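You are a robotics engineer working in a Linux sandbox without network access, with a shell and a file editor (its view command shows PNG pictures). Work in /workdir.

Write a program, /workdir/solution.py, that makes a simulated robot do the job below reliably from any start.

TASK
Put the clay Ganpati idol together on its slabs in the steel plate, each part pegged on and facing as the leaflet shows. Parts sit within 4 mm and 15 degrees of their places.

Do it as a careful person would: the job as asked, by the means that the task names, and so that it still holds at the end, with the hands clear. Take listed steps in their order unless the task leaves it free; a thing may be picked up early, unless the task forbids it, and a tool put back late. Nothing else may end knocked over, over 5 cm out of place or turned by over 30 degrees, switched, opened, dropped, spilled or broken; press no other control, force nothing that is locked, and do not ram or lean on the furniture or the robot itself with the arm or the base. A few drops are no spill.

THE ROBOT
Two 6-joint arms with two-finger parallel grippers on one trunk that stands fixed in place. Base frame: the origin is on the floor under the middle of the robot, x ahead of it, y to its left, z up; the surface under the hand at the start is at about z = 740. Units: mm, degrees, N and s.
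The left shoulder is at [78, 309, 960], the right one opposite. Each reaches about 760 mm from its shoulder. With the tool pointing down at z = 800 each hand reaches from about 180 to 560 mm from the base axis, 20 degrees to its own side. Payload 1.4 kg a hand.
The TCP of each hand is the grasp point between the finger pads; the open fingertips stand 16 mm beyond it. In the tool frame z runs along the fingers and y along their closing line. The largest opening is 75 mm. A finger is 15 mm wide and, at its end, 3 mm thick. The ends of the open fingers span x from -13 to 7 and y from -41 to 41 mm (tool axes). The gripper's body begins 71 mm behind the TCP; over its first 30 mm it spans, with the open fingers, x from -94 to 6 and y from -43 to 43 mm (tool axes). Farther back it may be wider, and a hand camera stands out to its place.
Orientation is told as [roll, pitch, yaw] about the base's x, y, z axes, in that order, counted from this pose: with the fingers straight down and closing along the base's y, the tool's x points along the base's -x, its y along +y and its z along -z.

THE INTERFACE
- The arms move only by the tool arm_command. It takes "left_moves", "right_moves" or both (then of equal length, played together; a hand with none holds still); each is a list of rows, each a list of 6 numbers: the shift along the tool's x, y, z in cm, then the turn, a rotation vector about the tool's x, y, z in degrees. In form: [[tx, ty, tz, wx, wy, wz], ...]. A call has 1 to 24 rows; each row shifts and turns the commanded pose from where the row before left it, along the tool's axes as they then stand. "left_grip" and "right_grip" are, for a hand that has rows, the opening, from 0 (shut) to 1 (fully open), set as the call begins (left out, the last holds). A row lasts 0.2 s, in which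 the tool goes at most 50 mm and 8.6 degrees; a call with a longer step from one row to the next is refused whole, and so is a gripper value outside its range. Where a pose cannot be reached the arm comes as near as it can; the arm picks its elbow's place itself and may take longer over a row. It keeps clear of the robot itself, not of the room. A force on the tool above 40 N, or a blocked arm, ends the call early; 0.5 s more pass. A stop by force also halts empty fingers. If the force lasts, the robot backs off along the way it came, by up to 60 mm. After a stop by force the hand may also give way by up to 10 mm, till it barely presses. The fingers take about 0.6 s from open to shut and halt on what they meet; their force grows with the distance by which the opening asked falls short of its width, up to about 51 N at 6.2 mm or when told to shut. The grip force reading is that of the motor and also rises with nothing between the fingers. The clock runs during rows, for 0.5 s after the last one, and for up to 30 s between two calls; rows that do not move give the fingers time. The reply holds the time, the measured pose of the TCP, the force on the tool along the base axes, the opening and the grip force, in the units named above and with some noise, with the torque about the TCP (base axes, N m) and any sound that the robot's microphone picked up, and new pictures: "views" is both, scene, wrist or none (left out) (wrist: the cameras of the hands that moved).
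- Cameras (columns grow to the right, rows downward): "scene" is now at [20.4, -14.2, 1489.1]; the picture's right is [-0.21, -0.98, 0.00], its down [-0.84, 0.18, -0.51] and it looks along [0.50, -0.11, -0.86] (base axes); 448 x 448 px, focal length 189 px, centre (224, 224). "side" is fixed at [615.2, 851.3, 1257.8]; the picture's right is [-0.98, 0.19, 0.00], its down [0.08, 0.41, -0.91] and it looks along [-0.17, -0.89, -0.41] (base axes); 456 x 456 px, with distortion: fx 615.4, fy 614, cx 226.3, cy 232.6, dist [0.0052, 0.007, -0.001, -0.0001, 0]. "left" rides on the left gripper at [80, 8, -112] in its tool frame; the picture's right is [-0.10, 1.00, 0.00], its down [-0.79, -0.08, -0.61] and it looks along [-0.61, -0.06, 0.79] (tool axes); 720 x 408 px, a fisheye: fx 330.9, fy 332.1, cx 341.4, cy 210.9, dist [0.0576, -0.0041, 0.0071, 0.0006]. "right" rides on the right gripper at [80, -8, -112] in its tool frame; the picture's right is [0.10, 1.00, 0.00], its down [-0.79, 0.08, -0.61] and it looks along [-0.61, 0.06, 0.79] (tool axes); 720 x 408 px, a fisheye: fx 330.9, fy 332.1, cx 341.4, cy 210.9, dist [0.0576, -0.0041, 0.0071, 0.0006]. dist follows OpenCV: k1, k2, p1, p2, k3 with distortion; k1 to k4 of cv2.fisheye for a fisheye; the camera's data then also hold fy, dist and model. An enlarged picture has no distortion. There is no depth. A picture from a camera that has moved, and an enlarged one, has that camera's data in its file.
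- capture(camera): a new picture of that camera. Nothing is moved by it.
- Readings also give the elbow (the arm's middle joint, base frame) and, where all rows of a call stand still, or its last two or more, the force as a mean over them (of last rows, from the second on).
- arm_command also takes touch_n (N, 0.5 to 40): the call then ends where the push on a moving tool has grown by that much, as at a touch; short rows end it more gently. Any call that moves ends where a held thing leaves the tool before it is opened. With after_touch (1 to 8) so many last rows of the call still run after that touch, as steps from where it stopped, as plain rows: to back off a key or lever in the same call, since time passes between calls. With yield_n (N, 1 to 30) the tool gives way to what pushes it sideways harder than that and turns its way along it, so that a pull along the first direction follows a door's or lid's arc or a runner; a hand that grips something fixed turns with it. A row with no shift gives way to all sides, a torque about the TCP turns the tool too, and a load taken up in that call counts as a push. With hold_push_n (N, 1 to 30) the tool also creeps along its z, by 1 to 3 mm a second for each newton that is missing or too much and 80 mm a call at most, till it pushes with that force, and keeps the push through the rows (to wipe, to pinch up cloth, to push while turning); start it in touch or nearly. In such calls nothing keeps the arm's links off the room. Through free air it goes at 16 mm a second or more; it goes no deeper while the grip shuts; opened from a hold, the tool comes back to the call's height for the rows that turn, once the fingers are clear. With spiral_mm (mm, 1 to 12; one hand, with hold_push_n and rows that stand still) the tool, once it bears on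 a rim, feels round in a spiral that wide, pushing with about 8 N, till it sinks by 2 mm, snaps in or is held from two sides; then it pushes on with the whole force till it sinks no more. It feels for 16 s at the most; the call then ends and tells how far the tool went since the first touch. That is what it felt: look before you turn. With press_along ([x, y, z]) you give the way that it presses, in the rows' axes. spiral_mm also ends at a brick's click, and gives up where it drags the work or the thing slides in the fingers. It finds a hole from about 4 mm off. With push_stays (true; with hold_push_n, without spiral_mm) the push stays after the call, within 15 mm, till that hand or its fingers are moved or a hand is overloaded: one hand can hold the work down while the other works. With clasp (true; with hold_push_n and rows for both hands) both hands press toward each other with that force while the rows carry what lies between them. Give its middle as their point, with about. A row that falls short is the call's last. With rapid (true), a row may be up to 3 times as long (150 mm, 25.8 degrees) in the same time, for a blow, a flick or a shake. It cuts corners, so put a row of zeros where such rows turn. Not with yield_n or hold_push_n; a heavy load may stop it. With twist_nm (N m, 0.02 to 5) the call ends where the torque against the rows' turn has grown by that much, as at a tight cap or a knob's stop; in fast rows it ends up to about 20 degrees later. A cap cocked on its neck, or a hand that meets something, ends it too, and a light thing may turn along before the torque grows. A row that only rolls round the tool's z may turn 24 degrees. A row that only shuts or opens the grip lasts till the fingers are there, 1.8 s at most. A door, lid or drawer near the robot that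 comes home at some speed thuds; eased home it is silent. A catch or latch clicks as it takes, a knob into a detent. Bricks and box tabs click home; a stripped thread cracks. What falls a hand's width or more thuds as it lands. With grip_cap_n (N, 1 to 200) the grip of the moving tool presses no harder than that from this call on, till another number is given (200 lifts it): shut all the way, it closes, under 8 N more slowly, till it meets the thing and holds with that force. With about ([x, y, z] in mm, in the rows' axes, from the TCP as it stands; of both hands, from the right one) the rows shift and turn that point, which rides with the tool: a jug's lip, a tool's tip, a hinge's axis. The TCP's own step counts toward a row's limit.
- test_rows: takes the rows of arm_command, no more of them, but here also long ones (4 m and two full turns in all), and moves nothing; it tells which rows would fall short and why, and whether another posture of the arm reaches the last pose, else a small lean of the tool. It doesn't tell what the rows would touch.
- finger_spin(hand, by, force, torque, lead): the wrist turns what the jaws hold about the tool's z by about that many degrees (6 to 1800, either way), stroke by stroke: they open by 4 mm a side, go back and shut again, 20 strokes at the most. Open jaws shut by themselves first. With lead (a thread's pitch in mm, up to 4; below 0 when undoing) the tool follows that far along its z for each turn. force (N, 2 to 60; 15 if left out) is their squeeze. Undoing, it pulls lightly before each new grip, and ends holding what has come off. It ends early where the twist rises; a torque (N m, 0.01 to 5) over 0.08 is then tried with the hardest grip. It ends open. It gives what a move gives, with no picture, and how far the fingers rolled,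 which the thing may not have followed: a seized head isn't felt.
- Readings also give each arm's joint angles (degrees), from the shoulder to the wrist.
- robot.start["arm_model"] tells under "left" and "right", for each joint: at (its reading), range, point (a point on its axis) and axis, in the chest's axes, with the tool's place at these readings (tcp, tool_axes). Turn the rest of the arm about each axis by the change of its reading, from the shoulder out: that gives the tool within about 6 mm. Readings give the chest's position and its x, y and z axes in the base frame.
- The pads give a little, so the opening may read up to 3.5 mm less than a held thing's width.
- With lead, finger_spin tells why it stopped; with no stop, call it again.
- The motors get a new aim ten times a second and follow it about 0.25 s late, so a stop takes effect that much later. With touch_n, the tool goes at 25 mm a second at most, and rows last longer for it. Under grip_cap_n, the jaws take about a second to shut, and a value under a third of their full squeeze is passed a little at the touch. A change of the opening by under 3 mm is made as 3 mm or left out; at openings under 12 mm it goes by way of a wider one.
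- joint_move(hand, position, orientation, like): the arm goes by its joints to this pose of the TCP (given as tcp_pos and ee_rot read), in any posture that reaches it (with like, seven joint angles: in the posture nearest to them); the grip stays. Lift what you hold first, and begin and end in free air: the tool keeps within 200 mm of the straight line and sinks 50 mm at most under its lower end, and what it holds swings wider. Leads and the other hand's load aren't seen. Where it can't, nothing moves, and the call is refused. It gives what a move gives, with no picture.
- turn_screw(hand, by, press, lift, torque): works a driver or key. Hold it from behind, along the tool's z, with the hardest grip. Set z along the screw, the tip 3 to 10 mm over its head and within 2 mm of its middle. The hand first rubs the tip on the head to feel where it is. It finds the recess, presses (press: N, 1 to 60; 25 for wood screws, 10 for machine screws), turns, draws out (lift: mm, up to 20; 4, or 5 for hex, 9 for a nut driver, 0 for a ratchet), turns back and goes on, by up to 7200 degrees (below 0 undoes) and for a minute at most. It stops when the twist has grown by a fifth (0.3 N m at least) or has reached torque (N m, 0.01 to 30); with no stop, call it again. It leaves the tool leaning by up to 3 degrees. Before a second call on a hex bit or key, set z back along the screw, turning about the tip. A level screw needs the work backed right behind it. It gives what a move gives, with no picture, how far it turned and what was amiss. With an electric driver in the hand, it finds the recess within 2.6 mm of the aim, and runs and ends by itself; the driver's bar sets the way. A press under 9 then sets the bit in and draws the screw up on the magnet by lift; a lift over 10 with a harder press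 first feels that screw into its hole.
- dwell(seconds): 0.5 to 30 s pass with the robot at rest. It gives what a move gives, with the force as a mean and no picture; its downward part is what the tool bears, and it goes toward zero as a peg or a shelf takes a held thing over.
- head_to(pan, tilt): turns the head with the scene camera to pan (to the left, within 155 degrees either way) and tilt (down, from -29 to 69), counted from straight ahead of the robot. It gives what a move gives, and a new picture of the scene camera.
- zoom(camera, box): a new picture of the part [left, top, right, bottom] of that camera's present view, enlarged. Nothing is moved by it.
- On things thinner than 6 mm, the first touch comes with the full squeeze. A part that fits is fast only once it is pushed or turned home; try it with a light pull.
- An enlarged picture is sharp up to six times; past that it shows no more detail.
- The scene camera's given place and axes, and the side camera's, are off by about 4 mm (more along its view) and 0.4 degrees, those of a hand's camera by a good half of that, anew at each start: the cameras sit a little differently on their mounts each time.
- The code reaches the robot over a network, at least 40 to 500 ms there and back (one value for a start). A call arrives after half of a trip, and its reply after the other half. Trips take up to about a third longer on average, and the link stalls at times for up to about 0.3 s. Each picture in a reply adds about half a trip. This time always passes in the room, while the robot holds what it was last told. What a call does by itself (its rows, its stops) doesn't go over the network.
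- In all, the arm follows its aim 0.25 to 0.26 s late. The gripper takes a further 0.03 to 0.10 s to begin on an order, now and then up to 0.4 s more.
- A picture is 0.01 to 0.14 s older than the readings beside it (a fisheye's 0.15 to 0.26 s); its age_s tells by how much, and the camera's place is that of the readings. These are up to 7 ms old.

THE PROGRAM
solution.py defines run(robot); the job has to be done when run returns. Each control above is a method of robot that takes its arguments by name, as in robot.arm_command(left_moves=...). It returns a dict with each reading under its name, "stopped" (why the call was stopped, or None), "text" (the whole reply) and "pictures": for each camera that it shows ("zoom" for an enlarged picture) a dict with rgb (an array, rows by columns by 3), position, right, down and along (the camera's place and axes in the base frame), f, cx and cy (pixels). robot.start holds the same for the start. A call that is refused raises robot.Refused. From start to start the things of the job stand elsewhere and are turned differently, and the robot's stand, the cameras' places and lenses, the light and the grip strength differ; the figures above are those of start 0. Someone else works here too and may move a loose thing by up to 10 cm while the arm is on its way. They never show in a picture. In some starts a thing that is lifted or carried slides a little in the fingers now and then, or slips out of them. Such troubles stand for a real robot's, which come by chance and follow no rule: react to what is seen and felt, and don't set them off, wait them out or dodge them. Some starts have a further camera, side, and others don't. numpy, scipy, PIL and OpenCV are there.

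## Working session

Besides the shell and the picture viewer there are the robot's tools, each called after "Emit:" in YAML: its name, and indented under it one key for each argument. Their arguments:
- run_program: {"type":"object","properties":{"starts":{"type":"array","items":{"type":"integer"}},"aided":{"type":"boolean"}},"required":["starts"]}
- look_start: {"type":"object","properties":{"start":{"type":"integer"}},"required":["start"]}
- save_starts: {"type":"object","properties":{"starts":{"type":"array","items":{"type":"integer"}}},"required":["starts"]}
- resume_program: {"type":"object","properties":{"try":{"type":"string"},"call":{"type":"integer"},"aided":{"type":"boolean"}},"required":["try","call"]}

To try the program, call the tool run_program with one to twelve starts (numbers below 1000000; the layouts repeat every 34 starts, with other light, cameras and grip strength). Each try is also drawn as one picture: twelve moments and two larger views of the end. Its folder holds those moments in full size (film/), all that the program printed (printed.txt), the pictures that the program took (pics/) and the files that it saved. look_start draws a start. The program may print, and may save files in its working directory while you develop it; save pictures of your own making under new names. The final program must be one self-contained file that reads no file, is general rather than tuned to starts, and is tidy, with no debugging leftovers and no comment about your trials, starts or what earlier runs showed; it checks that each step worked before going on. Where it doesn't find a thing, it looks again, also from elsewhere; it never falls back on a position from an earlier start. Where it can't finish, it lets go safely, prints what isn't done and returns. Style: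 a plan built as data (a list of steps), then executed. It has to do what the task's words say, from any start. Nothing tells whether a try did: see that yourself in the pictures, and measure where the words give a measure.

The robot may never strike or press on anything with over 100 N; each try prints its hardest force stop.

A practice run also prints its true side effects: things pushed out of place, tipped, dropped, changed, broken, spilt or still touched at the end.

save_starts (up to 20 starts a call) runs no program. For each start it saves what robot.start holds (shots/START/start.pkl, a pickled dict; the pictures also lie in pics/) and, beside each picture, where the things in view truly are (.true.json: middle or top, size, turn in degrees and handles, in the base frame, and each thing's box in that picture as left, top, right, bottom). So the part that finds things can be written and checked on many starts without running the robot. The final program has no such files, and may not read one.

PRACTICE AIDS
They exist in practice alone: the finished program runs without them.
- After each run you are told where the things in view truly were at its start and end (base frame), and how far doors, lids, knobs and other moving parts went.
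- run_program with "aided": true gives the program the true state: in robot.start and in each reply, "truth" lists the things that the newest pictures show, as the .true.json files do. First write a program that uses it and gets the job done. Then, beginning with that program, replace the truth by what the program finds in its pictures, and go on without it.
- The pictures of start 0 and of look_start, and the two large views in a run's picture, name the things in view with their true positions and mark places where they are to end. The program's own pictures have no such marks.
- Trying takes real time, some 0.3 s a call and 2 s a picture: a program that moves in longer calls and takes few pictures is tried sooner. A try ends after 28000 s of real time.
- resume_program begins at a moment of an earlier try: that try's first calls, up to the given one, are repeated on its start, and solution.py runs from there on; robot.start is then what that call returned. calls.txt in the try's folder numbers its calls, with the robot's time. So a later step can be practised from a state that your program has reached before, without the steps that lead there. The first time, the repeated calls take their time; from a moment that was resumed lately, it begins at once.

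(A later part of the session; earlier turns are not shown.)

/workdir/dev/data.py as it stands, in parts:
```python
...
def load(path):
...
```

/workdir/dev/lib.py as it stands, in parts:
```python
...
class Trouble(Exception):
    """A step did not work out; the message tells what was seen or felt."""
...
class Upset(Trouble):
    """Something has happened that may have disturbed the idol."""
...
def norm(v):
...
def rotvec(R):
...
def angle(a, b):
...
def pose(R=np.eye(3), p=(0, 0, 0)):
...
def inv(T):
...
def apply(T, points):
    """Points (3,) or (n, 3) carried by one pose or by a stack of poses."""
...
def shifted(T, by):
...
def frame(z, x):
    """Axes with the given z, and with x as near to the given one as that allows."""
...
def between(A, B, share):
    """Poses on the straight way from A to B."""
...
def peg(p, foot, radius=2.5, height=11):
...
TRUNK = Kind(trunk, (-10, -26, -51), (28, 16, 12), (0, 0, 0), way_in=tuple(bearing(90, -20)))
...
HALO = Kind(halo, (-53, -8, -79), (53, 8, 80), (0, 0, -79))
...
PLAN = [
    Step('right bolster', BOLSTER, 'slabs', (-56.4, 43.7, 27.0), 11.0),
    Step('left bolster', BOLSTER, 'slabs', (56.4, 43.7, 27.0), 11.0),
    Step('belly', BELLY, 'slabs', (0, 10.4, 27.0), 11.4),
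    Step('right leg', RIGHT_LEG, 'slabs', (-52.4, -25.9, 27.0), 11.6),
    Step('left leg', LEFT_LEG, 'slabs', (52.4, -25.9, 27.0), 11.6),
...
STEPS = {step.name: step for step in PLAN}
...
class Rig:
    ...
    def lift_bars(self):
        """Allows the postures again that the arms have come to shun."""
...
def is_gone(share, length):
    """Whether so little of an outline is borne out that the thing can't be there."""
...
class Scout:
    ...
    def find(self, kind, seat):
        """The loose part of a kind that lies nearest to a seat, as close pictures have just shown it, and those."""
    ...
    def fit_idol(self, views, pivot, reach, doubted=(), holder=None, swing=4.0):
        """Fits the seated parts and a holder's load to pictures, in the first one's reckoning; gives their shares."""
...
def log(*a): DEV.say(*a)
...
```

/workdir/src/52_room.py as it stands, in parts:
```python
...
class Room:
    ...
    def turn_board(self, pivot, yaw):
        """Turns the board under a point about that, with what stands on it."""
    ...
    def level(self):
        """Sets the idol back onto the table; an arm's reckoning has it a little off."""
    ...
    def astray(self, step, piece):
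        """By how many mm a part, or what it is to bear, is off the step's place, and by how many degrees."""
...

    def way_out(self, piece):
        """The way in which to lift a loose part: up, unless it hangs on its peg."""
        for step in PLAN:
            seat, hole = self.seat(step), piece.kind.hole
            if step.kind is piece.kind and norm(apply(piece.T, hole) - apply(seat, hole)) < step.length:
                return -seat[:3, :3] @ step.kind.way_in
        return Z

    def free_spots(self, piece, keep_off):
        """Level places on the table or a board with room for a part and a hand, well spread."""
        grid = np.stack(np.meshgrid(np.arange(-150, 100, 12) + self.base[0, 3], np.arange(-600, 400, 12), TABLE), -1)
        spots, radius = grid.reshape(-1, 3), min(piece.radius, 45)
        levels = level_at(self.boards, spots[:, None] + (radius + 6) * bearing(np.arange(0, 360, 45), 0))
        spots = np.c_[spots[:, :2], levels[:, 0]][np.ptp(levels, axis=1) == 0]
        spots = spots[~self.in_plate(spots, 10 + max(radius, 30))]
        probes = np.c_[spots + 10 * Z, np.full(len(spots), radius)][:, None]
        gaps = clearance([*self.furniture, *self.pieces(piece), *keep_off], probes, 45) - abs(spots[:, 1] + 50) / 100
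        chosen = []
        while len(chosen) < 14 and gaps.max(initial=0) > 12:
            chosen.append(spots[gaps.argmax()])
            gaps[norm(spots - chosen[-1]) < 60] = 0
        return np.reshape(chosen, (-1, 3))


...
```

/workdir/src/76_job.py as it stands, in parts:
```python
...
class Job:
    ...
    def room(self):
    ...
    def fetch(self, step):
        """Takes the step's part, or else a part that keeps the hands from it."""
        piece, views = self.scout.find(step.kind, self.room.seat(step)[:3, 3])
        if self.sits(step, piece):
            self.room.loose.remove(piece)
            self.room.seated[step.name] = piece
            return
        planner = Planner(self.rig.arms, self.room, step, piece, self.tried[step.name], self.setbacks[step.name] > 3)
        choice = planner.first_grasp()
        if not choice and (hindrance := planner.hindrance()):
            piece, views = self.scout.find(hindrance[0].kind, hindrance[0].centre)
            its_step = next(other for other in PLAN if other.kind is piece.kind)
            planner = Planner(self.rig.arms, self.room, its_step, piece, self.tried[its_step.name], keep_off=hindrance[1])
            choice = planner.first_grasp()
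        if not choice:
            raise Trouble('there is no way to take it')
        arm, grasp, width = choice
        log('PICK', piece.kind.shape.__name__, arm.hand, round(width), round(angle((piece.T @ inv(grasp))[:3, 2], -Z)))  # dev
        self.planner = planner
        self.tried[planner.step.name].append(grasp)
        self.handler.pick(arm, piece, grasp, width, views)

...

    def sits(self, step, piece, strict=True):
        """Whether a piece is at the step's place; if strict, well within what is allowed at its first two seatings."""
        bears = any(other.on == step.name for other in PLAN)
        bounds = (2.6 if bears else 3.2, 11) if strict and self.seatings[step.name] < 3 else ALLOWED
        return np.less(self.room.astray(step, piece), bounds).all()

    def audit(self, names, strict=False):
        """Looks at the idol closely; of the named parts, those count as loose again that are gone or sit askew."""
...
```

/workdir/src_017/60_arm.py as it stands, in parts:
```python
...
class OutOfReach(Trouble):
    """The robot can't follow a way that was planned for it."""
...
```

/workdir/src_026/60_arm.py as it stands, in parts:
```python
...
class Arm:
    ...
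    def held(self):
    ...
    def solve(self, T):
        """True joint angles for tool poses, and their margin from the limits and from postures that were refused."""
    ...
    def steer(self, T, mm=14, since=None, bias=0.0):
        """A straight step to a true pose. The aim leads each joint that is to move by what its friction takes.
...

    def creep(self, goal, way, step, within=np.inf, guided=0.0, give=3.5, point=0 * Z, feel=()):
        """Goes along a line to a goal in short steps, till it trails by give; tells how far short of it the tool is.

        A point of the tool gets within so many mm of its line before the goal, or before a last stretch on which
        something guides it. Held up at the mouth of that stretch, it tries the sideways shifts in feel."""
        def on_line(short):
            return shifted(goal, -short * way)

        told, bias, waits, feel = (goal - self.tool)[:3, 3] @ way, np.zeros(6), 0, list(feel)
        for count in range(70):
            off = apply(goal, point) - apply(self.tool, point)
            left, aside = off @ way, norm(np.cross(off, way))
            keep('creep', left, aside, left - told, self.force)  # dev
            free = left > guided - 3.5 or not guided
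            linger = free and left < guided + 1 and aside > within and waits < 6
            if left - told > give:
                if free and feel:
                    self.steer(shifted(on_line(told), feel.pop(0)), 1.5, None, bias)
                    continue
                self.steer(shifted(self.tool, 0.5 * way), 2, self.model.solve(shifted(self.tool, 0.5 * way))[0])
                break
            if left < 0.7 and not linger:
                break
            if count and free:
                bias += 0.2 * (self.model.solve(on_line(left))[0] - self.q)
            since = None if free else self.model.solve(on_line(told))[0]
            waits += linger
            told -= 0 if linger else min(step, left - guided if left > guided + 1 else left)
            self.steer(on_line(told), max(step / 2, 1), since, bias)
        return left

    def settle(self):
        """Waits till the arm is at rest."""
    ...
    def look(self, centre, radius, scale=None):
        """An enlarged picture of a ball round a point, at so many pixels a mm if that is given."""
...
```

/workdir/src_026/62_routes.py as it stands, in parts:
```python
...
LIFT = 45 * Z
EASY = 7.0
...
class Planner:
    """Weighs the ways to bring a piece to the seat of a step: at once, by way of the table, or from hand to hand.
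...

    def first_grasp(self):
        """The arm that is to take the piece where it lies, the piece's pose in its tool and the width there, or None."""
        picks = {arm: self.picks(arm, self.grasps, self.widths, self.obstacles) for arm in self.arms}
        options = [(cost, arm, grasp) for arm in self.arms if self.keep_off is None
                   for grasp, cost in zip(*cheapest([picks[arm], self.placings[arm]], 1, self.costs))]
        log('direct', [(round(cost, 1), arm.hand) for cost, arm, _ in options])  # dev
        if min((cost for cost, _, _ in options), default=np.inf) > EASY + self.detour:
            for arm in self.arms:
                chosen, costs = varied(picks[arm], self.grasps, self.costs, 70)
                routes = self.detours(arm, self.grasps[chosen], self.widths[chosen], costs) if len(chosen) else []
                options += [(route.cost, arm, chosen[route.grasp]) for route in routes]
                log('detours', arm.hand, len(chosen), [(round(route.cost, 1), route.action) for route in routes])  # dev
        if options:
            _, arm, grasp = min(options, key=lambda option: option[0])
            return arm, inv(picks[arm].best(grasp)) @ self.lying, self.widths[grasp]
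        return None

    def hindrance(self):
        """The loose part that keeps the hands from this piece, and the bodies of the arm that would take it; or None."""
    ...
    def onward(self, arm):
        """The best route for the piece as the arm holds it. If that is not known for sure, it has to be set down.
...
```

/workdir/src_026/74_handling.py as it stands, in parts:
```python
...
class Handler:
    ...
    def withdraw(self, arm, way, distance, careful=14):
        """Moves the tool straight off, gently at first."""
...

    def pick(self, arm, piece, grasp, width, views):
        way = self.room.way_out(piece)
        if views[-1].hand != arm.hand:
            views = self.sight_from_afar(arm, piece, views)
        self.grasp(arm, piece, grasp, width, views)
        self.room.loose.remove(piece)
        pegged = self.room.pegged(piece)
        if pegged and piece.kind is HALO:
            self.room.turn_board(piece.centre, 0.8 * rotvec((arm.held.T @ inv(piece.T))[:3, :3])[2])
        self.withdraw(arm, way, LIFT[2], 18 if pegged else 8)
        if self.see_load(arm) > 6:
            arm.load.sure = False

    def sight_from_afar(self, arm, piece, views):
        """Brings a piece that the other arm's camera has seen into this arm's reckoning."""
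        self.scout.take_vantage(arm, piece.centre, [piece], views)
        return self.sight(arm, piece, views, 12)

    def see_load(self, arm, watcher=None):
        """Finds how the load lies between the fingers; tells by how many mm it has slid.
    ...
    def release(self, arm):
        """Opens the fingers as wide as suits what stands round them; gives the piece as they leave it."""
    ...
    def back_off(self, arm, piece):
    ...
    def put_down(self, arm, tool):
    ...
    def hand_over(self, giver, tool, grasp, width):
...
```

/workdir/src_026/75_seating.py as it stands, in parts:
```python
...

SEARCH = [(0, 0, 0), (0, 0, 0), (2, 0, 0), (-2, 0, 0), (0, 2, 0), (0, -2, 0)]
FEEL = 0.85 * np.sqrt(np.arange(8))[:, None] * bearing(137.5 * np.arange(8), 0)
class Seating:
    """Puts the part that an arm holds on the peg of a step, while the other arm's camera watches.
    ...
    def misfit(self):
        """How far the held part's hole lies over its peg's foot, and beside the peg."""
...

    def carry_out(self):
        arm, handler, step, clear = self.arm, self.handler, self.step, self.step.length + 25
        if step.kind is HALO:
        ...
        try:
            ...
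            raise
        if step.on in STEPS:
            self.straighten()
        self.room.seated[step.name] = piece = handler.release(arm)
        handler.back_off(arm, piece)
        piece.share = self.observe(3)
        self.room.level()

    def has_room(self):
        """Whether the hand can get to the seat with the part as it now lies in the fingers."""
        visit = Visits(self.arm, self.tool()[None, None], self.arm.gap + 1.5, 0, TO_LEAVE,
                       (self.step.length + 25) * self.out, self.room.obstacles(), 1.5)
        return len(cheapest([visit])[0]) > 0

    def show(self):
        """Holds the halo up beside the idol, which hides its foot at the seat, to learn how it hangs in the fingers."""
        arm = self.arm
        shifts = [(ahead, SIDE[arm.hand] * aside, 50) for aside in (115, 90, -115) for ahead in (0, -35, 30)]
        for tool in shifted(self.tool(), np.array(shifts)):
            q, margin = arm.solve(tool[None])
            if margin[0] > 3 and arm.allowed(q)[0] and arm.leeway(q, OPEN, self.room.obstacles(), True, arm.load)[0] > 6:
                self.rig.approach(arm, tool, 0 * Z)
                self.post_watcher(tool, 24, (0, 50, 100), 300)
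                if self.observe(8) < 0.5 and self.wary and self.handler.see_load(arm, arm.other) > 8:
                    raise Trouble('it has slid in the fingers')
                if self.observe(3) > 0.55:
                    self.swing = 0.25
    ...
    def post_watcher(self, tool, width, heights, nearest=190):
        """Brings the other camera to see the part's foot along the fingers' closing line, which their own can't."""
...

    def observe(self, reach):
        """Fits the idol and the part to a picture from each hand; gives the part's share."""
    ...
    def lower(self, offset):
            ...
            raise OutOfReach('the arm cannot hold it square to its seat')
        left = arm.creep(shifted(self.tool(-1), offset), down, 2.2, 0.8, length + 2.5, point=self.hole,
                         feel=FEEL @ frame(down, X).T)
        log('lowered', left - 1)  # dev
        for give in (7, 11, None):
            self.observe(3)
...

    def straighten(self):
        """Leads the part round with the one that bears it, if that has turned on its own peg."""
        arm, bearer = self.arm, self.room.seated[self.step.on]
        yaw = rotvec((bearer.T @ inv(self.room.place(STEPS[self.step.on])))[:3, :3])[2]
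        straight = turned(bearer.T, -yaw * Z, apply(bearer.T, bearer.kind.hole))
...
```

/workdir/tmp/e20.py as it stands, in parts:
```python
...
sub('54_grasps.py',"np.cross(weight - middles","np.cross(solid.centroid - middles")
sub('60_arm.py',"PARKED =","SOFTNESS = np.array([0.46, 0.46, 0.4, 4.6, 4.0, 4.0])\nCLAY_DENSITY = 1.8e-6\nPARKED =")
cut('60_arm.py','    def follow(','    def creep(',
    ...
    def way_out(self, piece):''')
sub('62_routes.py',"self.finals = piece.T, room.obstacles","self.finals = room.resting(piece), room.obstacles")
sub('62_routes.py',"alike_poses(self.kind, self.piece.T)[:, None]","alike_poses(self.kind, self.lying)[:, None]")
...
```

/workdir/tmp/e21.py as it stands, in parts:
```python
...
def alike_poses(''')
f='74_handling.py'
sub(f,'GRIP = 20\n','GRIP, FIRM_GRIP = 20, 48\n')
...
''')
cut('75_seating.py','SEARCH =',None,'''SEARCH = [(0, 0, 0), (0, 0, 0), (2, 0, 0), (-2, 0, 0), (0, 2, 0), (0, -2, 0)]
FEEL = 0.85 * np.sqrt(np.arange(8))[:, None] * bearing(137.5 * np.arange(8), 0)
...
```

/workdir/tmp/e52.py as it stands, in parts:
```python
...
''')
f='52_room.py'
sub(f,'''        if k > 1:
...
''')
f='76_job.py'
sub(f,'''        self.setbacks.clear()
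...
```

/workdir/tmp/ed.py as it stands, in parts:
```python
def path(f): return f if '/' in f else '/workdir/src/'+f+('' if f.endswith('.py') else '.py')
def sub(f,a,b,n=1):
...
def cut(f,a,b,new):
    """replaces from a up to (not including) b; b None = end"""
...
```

```bash
cd /workdir && cat > tmp/tk.py <<'E'
import sys,glob,pickle; sys.path.insert(0,'/workdir/dev')
from data import *
import lib
np.set_printoptions(precision=1,suppress=True,linewidth=200)
st=lib.STEPS['trunk']
for d in sorted(glob.glob('/workdir/runs/02[56]_start*')):
    rows=[];cr=[]
    with open(d+'/log.pkl','rb') as f:
        while True:
            try: e=pickle.load(f)
            except Exception: break
            if e['_name']=='creep': cr.append(e['v'])
            if e['_name']=='observe':
                th=e['shots'][0]['things']
                if 'head' in th and (th.get('load',[0])[0]=='TRUNK' or ('trunk' in th and 'load' not in th and rows and rows[-1][0]=='L')):
                    B=inv(th['slabs'][1]); H=B@th['head'][1]; T=B@th['load' if 'load' in th else 'trunk'][1]
                    rel=inv(H)@T
                    sh=sum(s['matches'].get('head',np.zeros(2)) for s in e['shots'])
                    rows.append(('L' if 'load' in th else 'S',e['_n'],apply(H,st.peg),rotvec(H[:3,:3]),rel[:3,3]-st.peg,rotvec(rel[:3,:3]),round(sh[0]/sh[1],2),round(max([c[2] for c in cr[-6:]] or [0]),1)))
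                cr=[]
    print(d[-11:])
    for r in rows[1:]: print('  ',r[0],r[1],'sock',r[2]-rows[1][2],'head',r[3],'rel',r[4],r[5],r[6],'lag',r[7])
E
python tmp/tk.py
```

```text
025_start54
   L 1288 sock [0. 0. 0.] head [-0.4  0.1  1.4] rel [  0.6 -21.5   8.2] [ 0.1  0.2 -0.5] 0.84 lag 1.4
   L 1306 sock [-0.4  0.2  0. ] head [-0.6 -0.   1. ] rel [-0.4  0.  -0. ] [0.3 0.2 0.5] 0.78 lag 1.5
   S 1315 sock [-0.9  0.3  0.2] head [-0.4  0.  -0.3] rel [ 0.1 -0.1 -0.3] [ 2.8 -0.   1. ] 0.91 lag 1.5
025_start55
025_start56
   L 1434 sock [0. 0. 0.] head [-0.2  0.  -0. ] rel [  0.2 -21.7   6.9] [-0.7  0.1  0.2] 0.85 lag 0.5
   L 1450 sock [-0.1  0.4  0. ] head [-0.4  0.  -0.2] rel [-0.2  0.1 -0.3] [ 0.4 -0.7  0.4] 0.89 lag 1.5
   S 1459 sock [-0.1  0.5 -0. ] head [-0.2  0.1 -0.1] rel [-0.2  0.2 -0.7] [ 2.6 -0.3  0.6] 0.93 lag 0.6
025_start57
   L 1410 sock [0. 0. 0.] head [-0.6 -0.3 -0.6] rel [ -1.  -21.8   8.4] [-0.6 -0.2 -0.4] 0.91 lag 0.6
   L 1431 sock [-0.4  0.1  0.1] head [-0.5 -0.4 -1.3] rel [-0.1  0.7 -0.8] [-0.1 -0.3  1.2] 0.96 lag 0.9
   S 1440 sock [-0.4  0.1 -0. ] head [-0.5 -0.4 -1.3] rel [-0.2  0.5 -0.8] [2.  0.5 2.1] 0.95 lag 0.0
025_start58
   L 3190 sock [0. 0. 0.] head [-0.2  0.6 -0.9] rel [ -0.6 -22.7   6.4] [-0.1 -0.5  0.5] 0.88 lag 0.0
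   L 3212 sock [-0.7  0.2 -0. ] head [-0.4  0.2 -1.8] rel [-0.1  0.8 -0. ] [-0.   1.   1.7] 0.92 lag 0.9
   S 3221 sock [-1.2  0.2  0. ] head [-0.3  0.2 -3.5] rel [-0.   0.7 -0.5] [2.2 0.3 1.8] 0.95 lag 0.0
025_start59
   L 1275 sock [0. 0. 0.] head [-0.4  0.1  0.4] rel [  2.3 -19.6   7.9] [ 0.1 -0.1  0.3] 0.76 lag 0.1
   L 1294 sock [0.4 2.2 1. ] head [-2.8  0.5  0.5] rel [ 0.  -1.4  1.2] [ 3.8 -0.8  0.6] 0.49 lag -0.4
   S 1303 sock [1.5 0.6 0.3] head [-0.8 -0.2  4.2] rel [ 0.1 -3.   0.4] [ 3.7 -0.4  0. ] 0.87 lag 0.4
025_start60
   L 1240 sock [0. 0. 0.] head [-0.4 -0.2  0.5] rel [ -0.  -21.4   6. ] [0.  0.3 0.6] 0.8 lag 0.8
   L 1259 sock [ 0.2  0.1 -0.1] head [-0.3 -0.1  0.9] rel [-0.7 -0.   0.2] [ 0.3 -0.1 -0.3] 0.75 lag 0.3
   S 1268 sock [1.  0.3 0.1] head [-0.1 -0.3  3.7] rel [-0.6  0.  -0.4] [ 2.5 -0.2  1.1] 0.88 lag 0.1
   L 2242 sock [2.7 0.3 0.1] head [0.3 0.5 6.2] rel [ -3.2 -38.4  14.9] [ 0.6 -0.6  0.1] 0.76 lag 1.0
   L 2249 sock [2.7 0.1 0.1] head [0.5 0.3 5.9] rel [ -0.6 -20.6   7.9] [-0.   0.2 -0. ] 0.74 lag 1.0
   L 2266 sock [2.4 0.1 0.1] head [ 0.6 -0.   5.3] rel [ 0.1  1.  -0.4] [-0.4  0.3 -0.5] 0.73 lag 0.9
   L 2272 sock [ 1.6 -0.  -0.1] head [1.  0.1 3.3] rel [-0.7  0.3  0.1] [-0.2 -0.3 -4.2] 0.67 lag -0.2
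   S 2283 sock [ 1.1 -0.   0.1] head [0.7 0.  2. ] rel [-0.3  0.2 -0.2] [ 1.7 -1.4 -2.7] 0.9 lag 0.7
025_start61
025_start62
   L 1290 sock [0. 0. 0.] head [-0.1  0.1  0.5] rel [  0.3 -20.9   6.6] [-0.3 -0.1 -1.1] 0.73 lag 1.0
   L 1305 sock [-0.2  0.3 -0.1] head [-0.4 -0.1  0.7] rel [-0.4 -0.1  0. ] [ 0.5  0.1 -0.7] 0.76 lag 0.8
   S 1314 sock [1.8 0.3 0.2] head [-0.1 -0.3  6.4] rel [-0.1 -0.3 -0.5] [ 3.  -0.8 -0.8] 0.88 lag 0.5
   L 1399 sock [1.  0.2 0.3] head [-0.   0.3  4.4] rel [  3.8 -40.4  13.7] [0.2 0.3 2.4] 0.85 lag 0.2
   L 1407 sock [0.9 0.2 0.3] head [-0.2  0.1  4.4] rel [  0.  -23.    7.7] [ 0.   0.1 -0.2] 0.88 lag 0.4
   L 1428 sock [0.6 0.3 0.2] head [-0.2 -0.   3.8] rel [-0.4 -1.1  0.1] [-0.3  1.   0.5] 0.92 lag 0.5
   L 1432 sock [0.3 0.1 0.2] head [-0.2  0.   2.8] rel [-0.6 -1.4 -0.1] [-0.   0.4 -2.2] 0.9 lag -0.6
   S 1442 sock [0.3 0.1 0.2] head [-0.2  0.1  2.6] rel [-0.4 -1.4 -0.2] [ 3.1 -1.5 -2.3] 0.91 lag 1.3
025_start63
   L 1647 sock [0. 0. 0.] head [-0.2  0.1 -0.3] rel [  0.8 -20.6   6.9] [-1.  -0.7 -0.1] 0.91 lag 0.4
   L 1662 sock [-0.1  0.2  0.1] head [-0.2  0.1 -0.8] rel [ 0.3  0.4 -0.3] [0.4 0.2 0.6] 0.9 lag 1.4
   S 1671 sock [-0.   0.2  0. ] head [-0.1  0.2 -0.6] rel [ 0.2  0.3 -0.3] [ 2.4 -0.6  0.1] 0.89 lag 0.8
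026_start30
   L 1429 sock [0. 0. 0.] head [-0.3  0.1 -0.3] rel [  0.7 -20.3   6.9] [-0.2 -0.1  0.3] 0.87 lag 1.5
   L 1448 sock [-3.   3.1  1.4] head [-3.1 -1.1 -4.5] rel [ 0.5 -6.3  1.5] [5.5 2.  4.7] 0.86 lag 1.8
   L 1454 sock [-2.1  3.6  1.6] head [-2.9 -0.3 -4.2] rel [-0.1  0.7 -0.5] [-0.2 -1.5 -0.1] 0.9 lag 6.0
   L 1460 sock [-1.3  2.5  1.1] head [-1.9 -0.3 -2. ] rel [ 0.2  0.2 -0.2] [-1.8 -0.3  2.1] 0.91 lag 1.4
   S 1470 sock [-1.2  1.3  0.3] head [-0.3 -0.2 -2.1] rel [ 0.1  0.3 -0.9] [ 2.  -0.2  0.8] 0.9 lag 1.2
026_start31
   L 1468 sock [0. 0. 0.] head [-0.7 -0.1 -0.6] rel [  1.6 -20.3   7.3] [-0.2 -0.2 -0.5] 0.94 lag 1.1
   L 1483 sock [ 1.2  0.2 -0.1] head [-0.6 -0.3  1.9] rel [ 0.   0.5 -0.7] [ 0.4  0.3 -2.9] 0.93 lag 1.2
   S 1492 sock [ 1.3  0.2 -0. ] head [-0.4 -0.2  2.1] rel [-0.1  0.3 -0.7] [ 2.5 -1.8 -2.7] 0.94 lag 1.4
026_start32
   L 1523 sock [0. 0. 0.] head [-0.5 -0.1  0.1] rel [  0.4 -20.9   8.3] [ 0.5 -0.3 -0.2] 0.8 lag -0.0
   L 1536 sock [ 0.   0.1 -0.2] head [-0.5 -0.2  0.2] rel [-0.7 -0.4  0.4] [0.5 0.2 0.2] 0.78 lag 0.2
   S 1546 sock [-0.8  0.2  0. ] head [-0.3 -0.1 -2.1] rel [ 0.1 -0.5 -0.3] [2.8 0.3 2.3] 0.91 lag 1.8
026_start33
   L 1765 sock [0. 0. 0.] head [-0.  -0.1 -0.5] rel [  1.5 -21.8   7. ] [-0.  -0.1  0.1] 0.8 lag 0.8
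   L 1782 sock [-0.2  0.3  0.2] head [-0.3 -0.2 -0.6] rel [-0.  -0.5  0. ] [0.6 0.3 0.5] 0.84 lag 1.3
   S 1793 sock [-0.   0.3  0.1] head [-0.2  0.  -0.3] rel [-0.3 -0.4 -0.5] [2.9 0.1 1.6] 0.84 lag 1.2
026_start89
   L 1568 sock [0. 0. 0.] head [-0.5  0.1  0.1] rel [  0.5 -22.3   6.8] [ 0.2 -0.3 -0.5] 0.8 lag 0.9
   L 1589 sock [ 0.1  0.2 -0.1] head [-0.7 -0.2  0.5] rel [-0.7  0.8 -0.3] [ 0.   0.3 -0.7] 0.74 lag 1.2
   S 1598 sock [2.2 0.2 0.1] head [-0.5 -0.4  6.4] rel [-0.3  0.6 -0.7] [ 2.4 -0.5  0.1] 0.9 lag 0.2
   L 1674 sock [ 2.9 -0.1 -0.1] head [-0.2  0.4  7.9] rel [ -1.7 -38.8  12.7] [ 0.  -0.4 -0.9] 0.8 lag 0.3
   L 1682 sock [ 3.1 -0.2 -0.2] head [-0.2  0.3  8.1] rel [ -0.5 -21.2   7.2] [ 0.4  0.1 -0.3] 0.78 lag 0.7
   L 1700 sock [ 2.8  0.1 -0.2] head [-0.4 -0.2  7.8] rel [-0.6  0.7  0.3] [0.3 0.8 1.1] 0.78 lag 0.8
   L 1708 sock [ 2.   0.1 -0.3] head [-0.4 -0.3  5.3] rel [-1.9  0.4  0.2] [-0.   0.2 -5.7] 0.69 lag -0.2
   S 1717 sock [ 0.5  0.  -0.1] head [-0.4 -0.1  1.8] rel [-0.5  0.2 -0.4] [ 2.5 -0.8 -1.5] 0.9 lag 0.6
026_start91
   L 1317 sock [0. 0. 0.] head [-0.4 -0.2 -0.1] rel [  0.  -22.3   6.4] [-0.2 -0.7 -0. ] 0.9 lag 0.7
   L 1331 sock [-0.  -0.1 -0. ] head [-0.2 -0.4 -0.3] rel [-0.   0.2 -0.1] [-0.1 -0.1  0.7] 0.94 lag 0.7
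   S 1341 sock [ 0.  -0.2 -0. ] head [-0.1 -0.3 -0.4] rel [-0.3  0.1 -0.5] [2.4 0.4 3. ] 0.93 lag 0.7
026_start92
   L 1417 sock [0. 0. 0.] head [-0.3  0.   0.4] rel [  1.3 -20.7   7. ] [ 0.2 -0.6 -0.4] 0.87 lag 0.2
   L 1433 sock [0.9 0.2 0.1] head [-0.3  0.1  2.2] rel [-0.  -0.5 -0.4] [ 2.2 -0.5 -1.3] 0.9 lag 0.8
   S 1443 sock [1.  0.3 0.2] head [-0.5  0.1  2.2] rel [-0.1 -0.4 -0.4] [ 3.  -1.1 -2.1] 0.87 lag 1.1
026_start93
   L 1554 sock [0. 0. 0.] head [-0.4 -0.1  0.4] rel [  1.3 -20.4   6.6] [-0.1  0.7  0.6] 0.84 lag -0.1
   L 1576 sock [-0.4  0.3  0.2] head [-0.5  0.2 -1.4] rel [ 0.4 -3.6 -0.3] [ 1.4 -0.9  2.3] 0.1 lag 4.8
026_start95
   L 1449 sock [0. 0. 0.] head [-0.5  0.2  0.7] rel [  0.4 -22.5   7.3] [ 0.1 -0.1 -0.3] 0.86 lag -0.3
   L 1471 sock [-0.5  0.2 -0.1] head [-0.4  0.1 -0.2] rel [ 0.1 -2.2  0.5] [1.4 0.5 1.1] 0.82 lag 1.0
   L 1475 sock [-0.6  0.3 -0.2] head [-0.2  0.4 -0.6] rel [-0.2  0.7 -0.3] [-0.  -0.2  0.9] 0.85 lag 1.6
   S 1484 sock [-0.6  0.3 -0.1] head [-0.2  0.5 -0.9] rel [-0.1  0.6 -0.5] [ 2.5 -1.3  0.3] 0.89 lag 1.9
026_start97
   L 1714 sock [0. 0. 0.] head [-0.  -0.  -3.4] rel [  0.5 -20.9   7.6] [-0.  -0.1 -0.4] 0.89 lag 1.0
   L 1734 sock [ 0.3 -0.1  0. ] head [-0.   0.  -2.6] rel [ 0.1  0.2 -0.4] [ 0.3  0.  -0.8] 0.89 lag 1.0
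   S 1743 sock [ 0.3 -0.1  0. ] head [-0.  -0.1 -2.5] rel [-0.   0.4 -0.5] [ 2.4 -0.3 -0.2] 0.83 lag 1.8
```

```bash
cd /workdir && grep -n -A8 "^def between\|^def turned\|^def loosely" src/*.py | cut -d- -f3- | head -50; cat > tmp/e53.py <<'E'
from ed import *
f='60_arm.py'
sub(f,"give=3.5, point=0 * Z, feel=()):","give=3.5, point=0 * Z, feel=(), amiss=None):")
sub(f,'''something guides it. Held up at the mouth of that stretch, it tries the sideways shifts in feel."""''',
'''something guides it. Held up at the mouth of that stretch, it tries the sideways shifts in feel.
        It also stops where amiss, asked with the way that is left, says so."""''')
sub(f,"            if left < 0.7 and not linger:\n","            if left < 0.7 and not linger or amiss and amiss(left):\n")

f='52_room.py'
cut(f,"    def way_out(self, piece):","    def free_spots(",'''    def on_peg(self, step, piece):
        """Whether a piece is the step's part and has that step's peg in it."""
        hole = step.kind.hole
        return piece.kind is step.kind and norm(apply(piece.T, hole) - apply(self.seat(step), hole)) < step.length - 2

    def way_out(self, piece):
        """The way in which to lift a loose part: up, unless it hangs on its peg."""
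        return next((-self.seat(step)[:3, :3] @ step.kind.way_in for step in PLAN if self.on_peg(step, piece)), Z)

''')

f='62_routes.py'
sub(f,'''    def first_grasp(self):
        """The arm that is to take the piece where it lies, the piece's pose in its tool and the width there, or None."""''',
'''    def first_grasp(self, direct=False):
        """The arm that is to take the piece where it lies, the piece's pose in its tool and the width there, or None.

        If direct, only grasps count in which the piece can be seated."""''')
sub(f,"        if min((cost for cost, _, _ in options), default=np.inf) > EASY + self.detour:","        if not direct and min((cost for cost, _, _ in options), default=np.inf) > EASY + self.detour:")

f='74_handling.py'
cut(f,"    def pick(self, arm, piece, grasp, width, views):","    def sight_from_afar(",'''    def take(self, arm, piece, grasp, width, views):
        """Takes hold of a loose piece."""
        if views[-1].hand != arm.hand:
            views = self.sight_from_afar(arm, piece, views)
        self.grasp(arm, piece, grasp, width, views)
        self.room.loose.remove(piece)

    def lift(self, arm, piece):
        """Lifts a piece that was just taken. One that sticks on the idol is let go, lest it take others along."""
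        tool, way, pegged = arm.tool, self.room.way_out(piece), self.room.pegged(piece)
        if pegged and piece.kind is HALO:
            self.room.turn_board(piece.centre, 0.8 * rotvec((arm.held.T @ inv(piece.T))[:3, :3])[2])
        if any(self.room.on_peg(step, piece) for step in PLAN if step.on in STEPS):
            if arm.creep(shifted(tool, 14 * way), way, 2.5, guided=30, give=6) > 3:
                arm.steer(tool, 2)
                self.room.loose.append(self.release(arm))
                self.back_off(arm, piece)
                raise Upset('it sticks on its peg')
        self.withdraw(arm, way, LIFT[2] - (arm.tool - tool)[:3, 3] @ way, 18 if pegged else 8)
        if self.see_load(arm) > 6:
            arm.load.sure = False

''')

f='75_seating.py'
sub(f,"SEARCH = [(0, 0, 0), (0, 0, 0), (2, 0, 0), (-2, 0, 0), (0, 2, 0), (0, -2, 0)]","SEARCH = [(0, 0, 0), (0, 0, 0), (1.7, 0, 0), (-1.7, 0, 0), (0, 1.7, 0), (0, -1.7, 0)]")
sub(f,'''            raise
        if step.on in STEPS:
            self.straighten()
        self.room.seated[step.name] = piece = handler.release(arm)
        handler.back_off(arm, piece)
        piece.share = self.observe(3)
        self.room.level()
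''','''            raise
        self.straighten()
        self.let_go()

    def set_right(self):
        """Turns a part to its seat that was taken as it hung askew on its peg, without lifting it."""
        arm, hole = self.arm, pose(p=self.step.kind.hole)
        try:
            self.post_watcher(arm.tool, 7, (5, self.step.length + 5))
            self.observe(8)
            start, goal = arm.held.T @ hole, self.seat @ hole
            for share in np.linspace(0, 1, 3 + int(norm(rotvec((inv(start) @ goal)[:3, :3])) / 4))[1:]:
                arm.steer(between(start, goal, share) @ inv(arm.load.T @ hole), 3)
            self.push_on()
            self.straighten()
        finally:
            self.let_go()

    def let_go(self):
        self.room.seated[self.step.name] = piece = self.handler.release(self.arm)
        self.handler.back_off(self.arm, piece)
        piece.share = self.observe(3)
        self.room.level()
''')
cut(f,"    def observe(self, reach):","    def straighten(",'''    def shares(self, reach):
        """Fits the idol and the part to a picture from each hand; gives the shares of the part and of its bearer."""
        arm, name = self.arm, self.step.name
        arm.settle()
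        part = arm.held if arm.load else self.room.seated[name]
        centre = (self.foot + part.centre) / 2
        radius = max(norm(part.centre - centre) + part.radius + 8, 72)
        views = [hand.look(centre, radius, 2.6 if radius < 90 else 2) for hand in (arm, arm.other)]
        shares = self.handler.scout.fit_idol(views, self.foot, reach, [name], arm if arm.load else None, self.swing)
        log('shares', shares['load' if arm.load else name][0], shares[self.step.on][0],  # dev
            np.array(self.misfit() if arm.load else self.room.astray(self.step, self.room.seated[name])))  # dev
        return shares['load' if arm.load else name], shares[self.step.on]

    def observe(self, reach):
        """Gives the part's share, and makes sure that its bearer is there."""
        part, bearer = self.shares(reach)
        if self.arm.load and self.wary and is_gone(*bearer):
            raise Upset(f'the {self.step.on} cannot be made out')
        return part[0]

    def lower(self, offset):
        """One try to slide the part onto its peg; tells whether it is so far on that it may be let go."""
        def pushes_head(left):
            """The head gives way to the trunk's peg too easily for the arm to feel that; it has to be seen."""
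            if self.step.kind is TRUNK and self.wary and 5 < left < 12.5:
                share = self.shares(3)[1][0]
                pushes.append(share < 0.45 or (apply(inv(self.room.base), self.foot) - socket)[1] > 2.6)
            return any(pushes)

        arm, length, down = self.arm, self.step.length, -self.out
        above = self.misfit()[0] > length + 7
        arm.creep(self.tool(length + 7), down if above else -down, 6 if above else 3, 1.5, give=8, point=self.hole)
        if self.observe(3) < 0.35 and self.wary:
            raise Trouble('it does not lie in the fingers as it did')
        if arm.solve(np.array([self.tool(), self.tool(length)]))[1].min() < 1:
            raise OutOfReach('the arm cannot hold it square to its seat')
        socket, pushes = apply(inv(self.room.base), self.foot), []
        left = arm.creep(shifted(self.tool(-1), offset), down, 2.2, 0.8, length + 2.5, point=self.hole,
                         feel=FEEL @ frame(down, X).T, amiss=pushes_head)
        log('lowered', left - 1, pushes)  # dev
        return not any(pushes) and self.push_on()

    def push_on(self):
        """Pushes a part further that is part of the way on its peg; tells whether it may be let go then."""
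        length = self.step.length
        for give in (7, 11, None):
            self.observe(3)
            height, beside = self.misfit()
            if not (give and 2.2 < height < length - 2 and beside < 3.5):
                return height < (3 if self.step.kind is TRUNK else length - 5) and beside < 5
            self.arm.creep(self.tool(-1), -self.out, 2.2, guided=length + 10, give=give, point=self.hole)

''')
sub(f,"        left = arm.creep(shifted(self.tool(-1), offset), down, 2.2, 0.8, length + 2.5, point=self.hole,\n                         feel=FEEL @ frame(down, X).T, amiss=pushes_head)\n        log('lowered', left - 1, pushes)  # dev\n",
"        arm.creep(shifted(self.tool(-1), offset), down, 2.2, 0.8, length + 2.5, point=self.hole,\n                  feel=FEEL @ frame(down, X).T, amiss=pushes_head)\n        log('lowered', self.misfit()[0], pushes)  # dev\n")
sub(f,'''        arm, bearer = self.arm, self.room.seated[self.step.on]
''','''        if self.step.on not in STEPS:
            return
        arm, bearer = self.arm, self.room.seated[self.step.on]
''')

f='76_job.py'
cut(f,"        choice = planner.first_grasp()\n        if not choice and (hindrance","    def sits(",'''        askew = self.room.on_peg(step, piece) and self.room.astray(step, piece)[1] < 40 and step.kind is not HALO
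        choice = askew and planner.first_grasp(direct=True)
        in_place, choice = bool(choice), choice or planner.first_grasp()
        if not choice and (hindrance := planner.hindrance()):
            piece, views = self.scout.find(hindrance[0].kind, hindrance[0].centre)
            its_step = next(other for other in PLAN if other.kind is piece.kind)
            planner = Planner(self.rig.arms, self.room, its_step, piece, self.tried[its_step.name], keep_off=hindrance[1])
            choice = planner.first_grasp()
        if not choice:
            raise Trouble('there is no way to take it')
        arm, grasp, width = choice
        log('PICK', piece.kind.shape.__name__, arm.hand, round(width), round(angle((piece.T @ inv(grasp))[:3, 2], -Z)), 'IN PLACE' * in_place)  # dev
        self.planner = planner
        self.tried[planner.step.name].append(grasp)
        self.handler.take(arm, piece, grasp, width, views)
        if in_place:
            self.seat(step, arm, arm.tool, Seating.set_right)
        else:
            self.handler.lift(arm, piece)

    def move_on(self, step):
        """Seats the held part, passes it to the other hand, or sets it down."""
        arm, planner = self.holder, self.planner
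        if planner.step is not step and planner.keep_off is None:
            planner.keep_off = []
        route = planner.onward(arm)
        if route.action == 'rest':
            self.handler.put_down(arm, route.tool)
        elif route.action == 'pass':
            self.handler.hand_over(arm, route.tool, route.onward, route.width)
        else:
            self.seat(step, arm, route.tool, Seating.put_on)

    def seat(self, step, arm, tool, manner):
        """Seats the part that an arm holds, and looks at it closely if that leaves a doubt."""
        manner(Seating(self.handler, step, arm, tool, self.setbacks[step.name] < 4))
        self.seatings[step.name] += 1
        self.rig.lift_bars()
        piece = self.room.seated[step.name]
        if piece.share < 0.5 or not self.sits(step, piece):
            self.audit([step.name], strict=True)

''')
sub('75_seating.py',"    def carry_out(self):\n","    def put_on(self):\n        \"\"\"Brings the part over its peg, slides it on and lets it go.\"\"\"\n")
E
cd tmp && python e53.py && cd .. && python build.py
bash dev/say.sh 026_start32 0 140 'arrived' | head -20;  bash dev/say.sh 026_start32 1900 2256 'STATE\|arrived\|way True\|fitted' | head -90
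```

```text
src/10_geometry.py:97:def turned(T, vector, pivot):
    return pose(turn(vector), pivot) @ shifted(T, -pivot)


def nudge(x):
    """The pose of a small turn x[:3] (degrees) and a shift x[3:]."""
    return pose(turn(x[..., :3]), x[..., 3:6])



src/10_geometry.py:118:def between(A, B, share):
    """Poses on the straight way from A to B."""
    share = np.asarray(share, float)[..., None]
    return pose(A[:3, :3] @ turn(rotvec(A[:3, :3].T @ B[:3, :3]) * share), A[:3, 3] + (B[:3, 3] - A[:3, 3]) * share)


src/46_fit.py:11:def loosely(T, pivot, turns, shifts):
    """The chain of a pose that has play about a point."""
    return pose(p=pivot), Play(turns, shifts), shifted(T, -np.asarray(pivot))


def resolve(chain):
    """The pose at a chain's end, and its plays with their frames."""
    T, plays = np.eye(4), []
    for link in chain:
26 t20 base 0.63 [ 462.6 -242.1  738.2]
26 t20 base 0.12 [ 466.6 -266.1  726.6]
26 t20 base 0.85 [ 473.  -242.4  737.7]
26 t20 base 0.15 [ 468.7 -225.6  725. ]
62 t100 STOPPED stopped in row 7 (left hand): the arm was blocked; the commanded pose is now the measured one
67 t106 TROUBLE getting ready the left arm stopped in row 7 (left hand): the arm was blocked; the commanded pose is now the measured one
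89 t117 base 0.64 [ 461.5 -241.5  740.2]
89 t117 base 0.13 [ 467.  -266.4  726.6]
89 t117 base 0.86 [ 471.9 -241.8  739.8]
89 t117 base 0.16 [ 468.1 -225.   726.7]
1901 t2708 sighted 1.0 [-0.5 -0.3 -0.3] [-0.  -0.1 -0. ]
1910 t2721 gripped 19.1 17.4 16.2 [-0.5 -0.  -0.2]
1917 t2731 load 1 1.0 [-0.3  0.4  0. ] [ 0.2  0.1 -0.3] 17.4
1917 t2731 onward [(1.0, 'seat')]
1923 t2738 load 1 0.99 [-0.3  0.1  0.9] [-0.1 -1.5  0. ] 17.4
1931 t2744 shares 0.87 0.83 [32.8  2.5]
1939 t2753 shares 0.96 0.82 [16.   0.2]
1949 t2771 lowered -0.51
1952 t2772 shares 0.92 0.1 [-0.1  3.3]
1958 t2783 TROUBLE modak the open-handed arm cannot be made out
1978 t2808 AUDIT right bolster 0.72 [0.6 1. ]; left bolster 0.93 [0.5 2. ]; belly 0.76 [1.  1.3]; right leg 0.93 [0.5 0.1]; left leg 0.89 [0.9 2.2]; m
1978 t2808 TROUBLE left ear unseated False
1978 t2808 onward [(33.1, 'rest'), (22.1, 'rest'), (6.5, 'rest')]
1990 t2834 load 1 1.0 [0.3 0.2 0.1] [-0.1  2.2 -0.1] 17.4
2001 t2852 put down -1.47
2020 t2877 seen ear True 0.93 [0.9 1.8 0.5]
2020 t2877 direct [(2.8, 'right')]
2020 t2877 PICK ear right 5 0
2025 t2897 sighted 0.72 [ 0.7  0.6 -0.7] [-0.2  0.4 -0.2]
2030 t2903 sighted 0.96 [ 0.2  0.6 -0.6] [0.  0.3 0.2]
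2036 t2913 gripped 5.0 5.9 18.8 [ 0.6  1.7 -1.2]
2046 t2926 load 1 0.95 [-0.1  0.5  0.1] [ 0.  -1.8 -2.7] 5.9
2046 t2926 onward [(0.5, 'seat')]
2053 t2932 load 1 0.84 [-0.2  0.1 -0.1] [-0.6 -0.2 -0.8] 5.9
2065 t2947 shares 0.78 0.79 [36.2  2.4]
2073 t2956 shares 0.8 0.79 [19.5  0.4]
2084 t2974 lowered -0.37
2087 t2974 shares 0.61 0.75 [0.5 0.2]
2087 t2974 straighten 2.62 [-1.5 -0.1  0. ]
2091 t2979 shares 0.68 0.73 [1.4 0.5]
2100 t2990 shares 0.89 0.67 [2.  4.7]
2110 t3003 seen modak True 1.0 [-3.2  0.8 -1.9]
2110 t3003 direct [(18.6, 'left'), (6.2, 'right')]
2110 t3003 PICK modak right 19 48
2124 t3027 sighted 1.0 [1.8 0.  0.7] [ 0.1 -0.1 -0. ]
2131 t3038 sighted 0.93 [ 1.1 -2.2  1.5] [-0.3 -0.1 -0. ]
2137 t3045 sighted 0.96 [-0.3  0.7 -0.2] [-0.1 -0.1 -0. ]
2144 t3055 gripped 19.1 17.4 16.6 [-0.6 -0.5 -0.3]
2150 t3064 load 1 1.0 [-0.2  0.3  0.3] [-0.4 -3.9  0. ] 17.4
2150 t3064 onward [(1.0, 'seat')]
2158 t3072 load 1 0.9 [-0.5  0.3 -0.1] [-1.2 -2.6  0.8] 17.4
2168 t3084 shares 0.94 0.95 [37.6  3.1]
2175 t3092 shares 0.93 0.97 [15.9  0.1]
2190 t3119 lowered -0.17
2193 t3120 shares 0.52 0.94 [0.5 1.2]
2202 t3132 shares 0.83 0.95 [1.3 0.4]
2216 t3149 seen halo True 0.83 [ 0.6 -1.5 -0.3]
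2216 t3149 direct [(29.1, 'right')]
2216 t3149 detours left 0 []
2216 t3149 detours right 45 [(41.3, 'rest'), (33.8, 'rest'), (14.6, 'rest')]
2216 t3149 PICK halo right 10 60
2221 t3162 sighted 0.76 [0.6 1.3 0.9] [-0.1  0.1 -0.6]
2230 t3174 sighted 0.78 [-0.7 -0.  -1.1] [-0.1  0.  -0.1]
2244 t3194 gripped 10.2 8.7 39.8 [-0.3 -1.4 -4.3]
2256 t3218 onward [(39.1, 'rest'), (31.6, 'rest'), (12.3, 'rest')]
```

```bash
cd /workdir && python dev/show.py 026_start32 1939 1952 1978; grep "^1978.*AUDIT" runs/026_start32/say.txt; python dev/show.py 026_start32 c 1939 1950; cat > tmp/bl.py <<'E'
import sys; sys.path.insert(0,'/workdir/dev')
from data import *
import lib
run,a,b,hand=sys.argv[1],int(sys.argv[2]),int(sys.argv[3]),sys.argv[4]
for e in load('/workdir/runs/'+run):
    if a<=e['_n']<=b and hand+'_tcp_pos' in e: print(e['_n'],e['_name'],e.get('t'),np.array(e[hand+'_tcp_pos']),np.array(e[hand+'_ee_rot']),np.array(e[hand+'_ft_force']),'elbow',np.array(e[hand+'_elbow']),(e.get('stopped') or '')[:60])
E
python tmp/bl.py 026_start32 55 67 left; ls runs/026_start32 runs/026_start32/film
```

```text
1978 t2808 AUDIT right bolster 0.72 [0.6 1. ]; left bolster 0.93 [0.5 2. ]; belly 0.76 [1.  1.3]; right leg 0.93 [0.5 0.1]; left leg 0.89 [0.9 2.2]; mouse 0.81 [0.1 0.9]; chest 0.88 [1.1 1.8]; blessing arm 0.88 [0.9 0.7]; open-handed arm 0.93 [0.5 0.4]; head 0.74 [1.9 2.2]; trunk 0.94 [1.7 2.9]; right ear 0.90 [2.8 7.2]; left ear 0.95 [ 4.1 11.4]; crown 0.72 [1.4 1.9];
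1939 17.0 0.1765301163997914 0.0 [-0.6  0.1  0.2]
1940 13.1 0.7927519698588209 -1.8 [ 0.3 -0.5  0.2]
1941 12.5 1.2334282872910847 -0.1 [-0.4  0.7  0.5]
1942 12.5 1.0037780503826683 -0.1 [ 0.3 -0.7 -0.9]
1943 12.6 0.40166765168614155 -0.1 [0.3 0.1 0.5]
1944 9.6 1.1572076701980385 -0.8 [-0.2 -0.4 -0.2]
1945 10.3 0.41961651301451597 -0.1 [-0.3  0.4 -0.6]
1946 8.3 0.4090568196100912 0.1 [0.1 0.1 1.4]
1947 5.9 1.3158700818445084 -0.1 [ 0.2 -0.2  0.9]
1948 3.1 2.3326145558010527 -0.8 [-0.6 -0.2  0.1]
1949 0.5 2.967405071906739 -1.1 [-1.   0.7  1.2]
57 arm_command 95.0 [ 469.7 -195.1  860.6] [  31.4  -15.8 -142.1] [ 2.5 -3.3  1. ] elbow [ 227.9   96.  1059. ] 
58 arm_command 96.0 [ 468.5 -193.8  856.7] [  30.8  -15.8 -141.9] [ 0.1 -0.7  0.4] elbow [ 227.9   96.  1059. ] 
59 arm_command 97.1 [ 468.6 -193.8  856.7] [  30.8  -15.8 -141.9] [ 0.3 -0.6  0.1] elbow [ 227.9   96.  1059. ] 
62 arm_command 100.2 [435.1 -86.1 897.7] [  61.     4.5 -154.6] [-1.5  0.7 -0.3] elbow [ 161.   196.1 1193.1] stopped in row 7 (left hand): the arm was blocked; the comma
63 arm_command 102.0 [441.  -91.4 908.3] [  62.4    4.9 -154.5] [ 0.  -0.2 -0.1] elbow [ 161.   196.1 1193.1] 
64 arm_command 102.9 [441.  -91.5 908.4] [  62.4    4.9 -154.5] [-0.4  0.  -0.5] elbow [ 161.   196.1 1193.1] 
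65 joint_move 103.8 [441.  -91.5 908.6] [  62.5    4.9 -154.5] [0.4 0.  0.3] elbow [ 161.   196.1 1193.1] 
67 arm_command 105.6 [ 458.  -117.7  908.8] [  58.7    1.8 -153.9] [-0.7  0.6 -1. ] elbow [ 170.9  183.1 1183.1] 
runs/026_start32:
calls.txt
film
film.png
log.pkl
pics
printed.txt
say.txt
solution.py

runs/026_start32/film:
00_0s.png
01_87s.png
02_151s.png
03_301s.png
04_588s.png
05_895s.png
06_1101s.png
07_1504s.png
08_2001s.png
09_2593s.png
10_2875s.png
11_3308s.png
```

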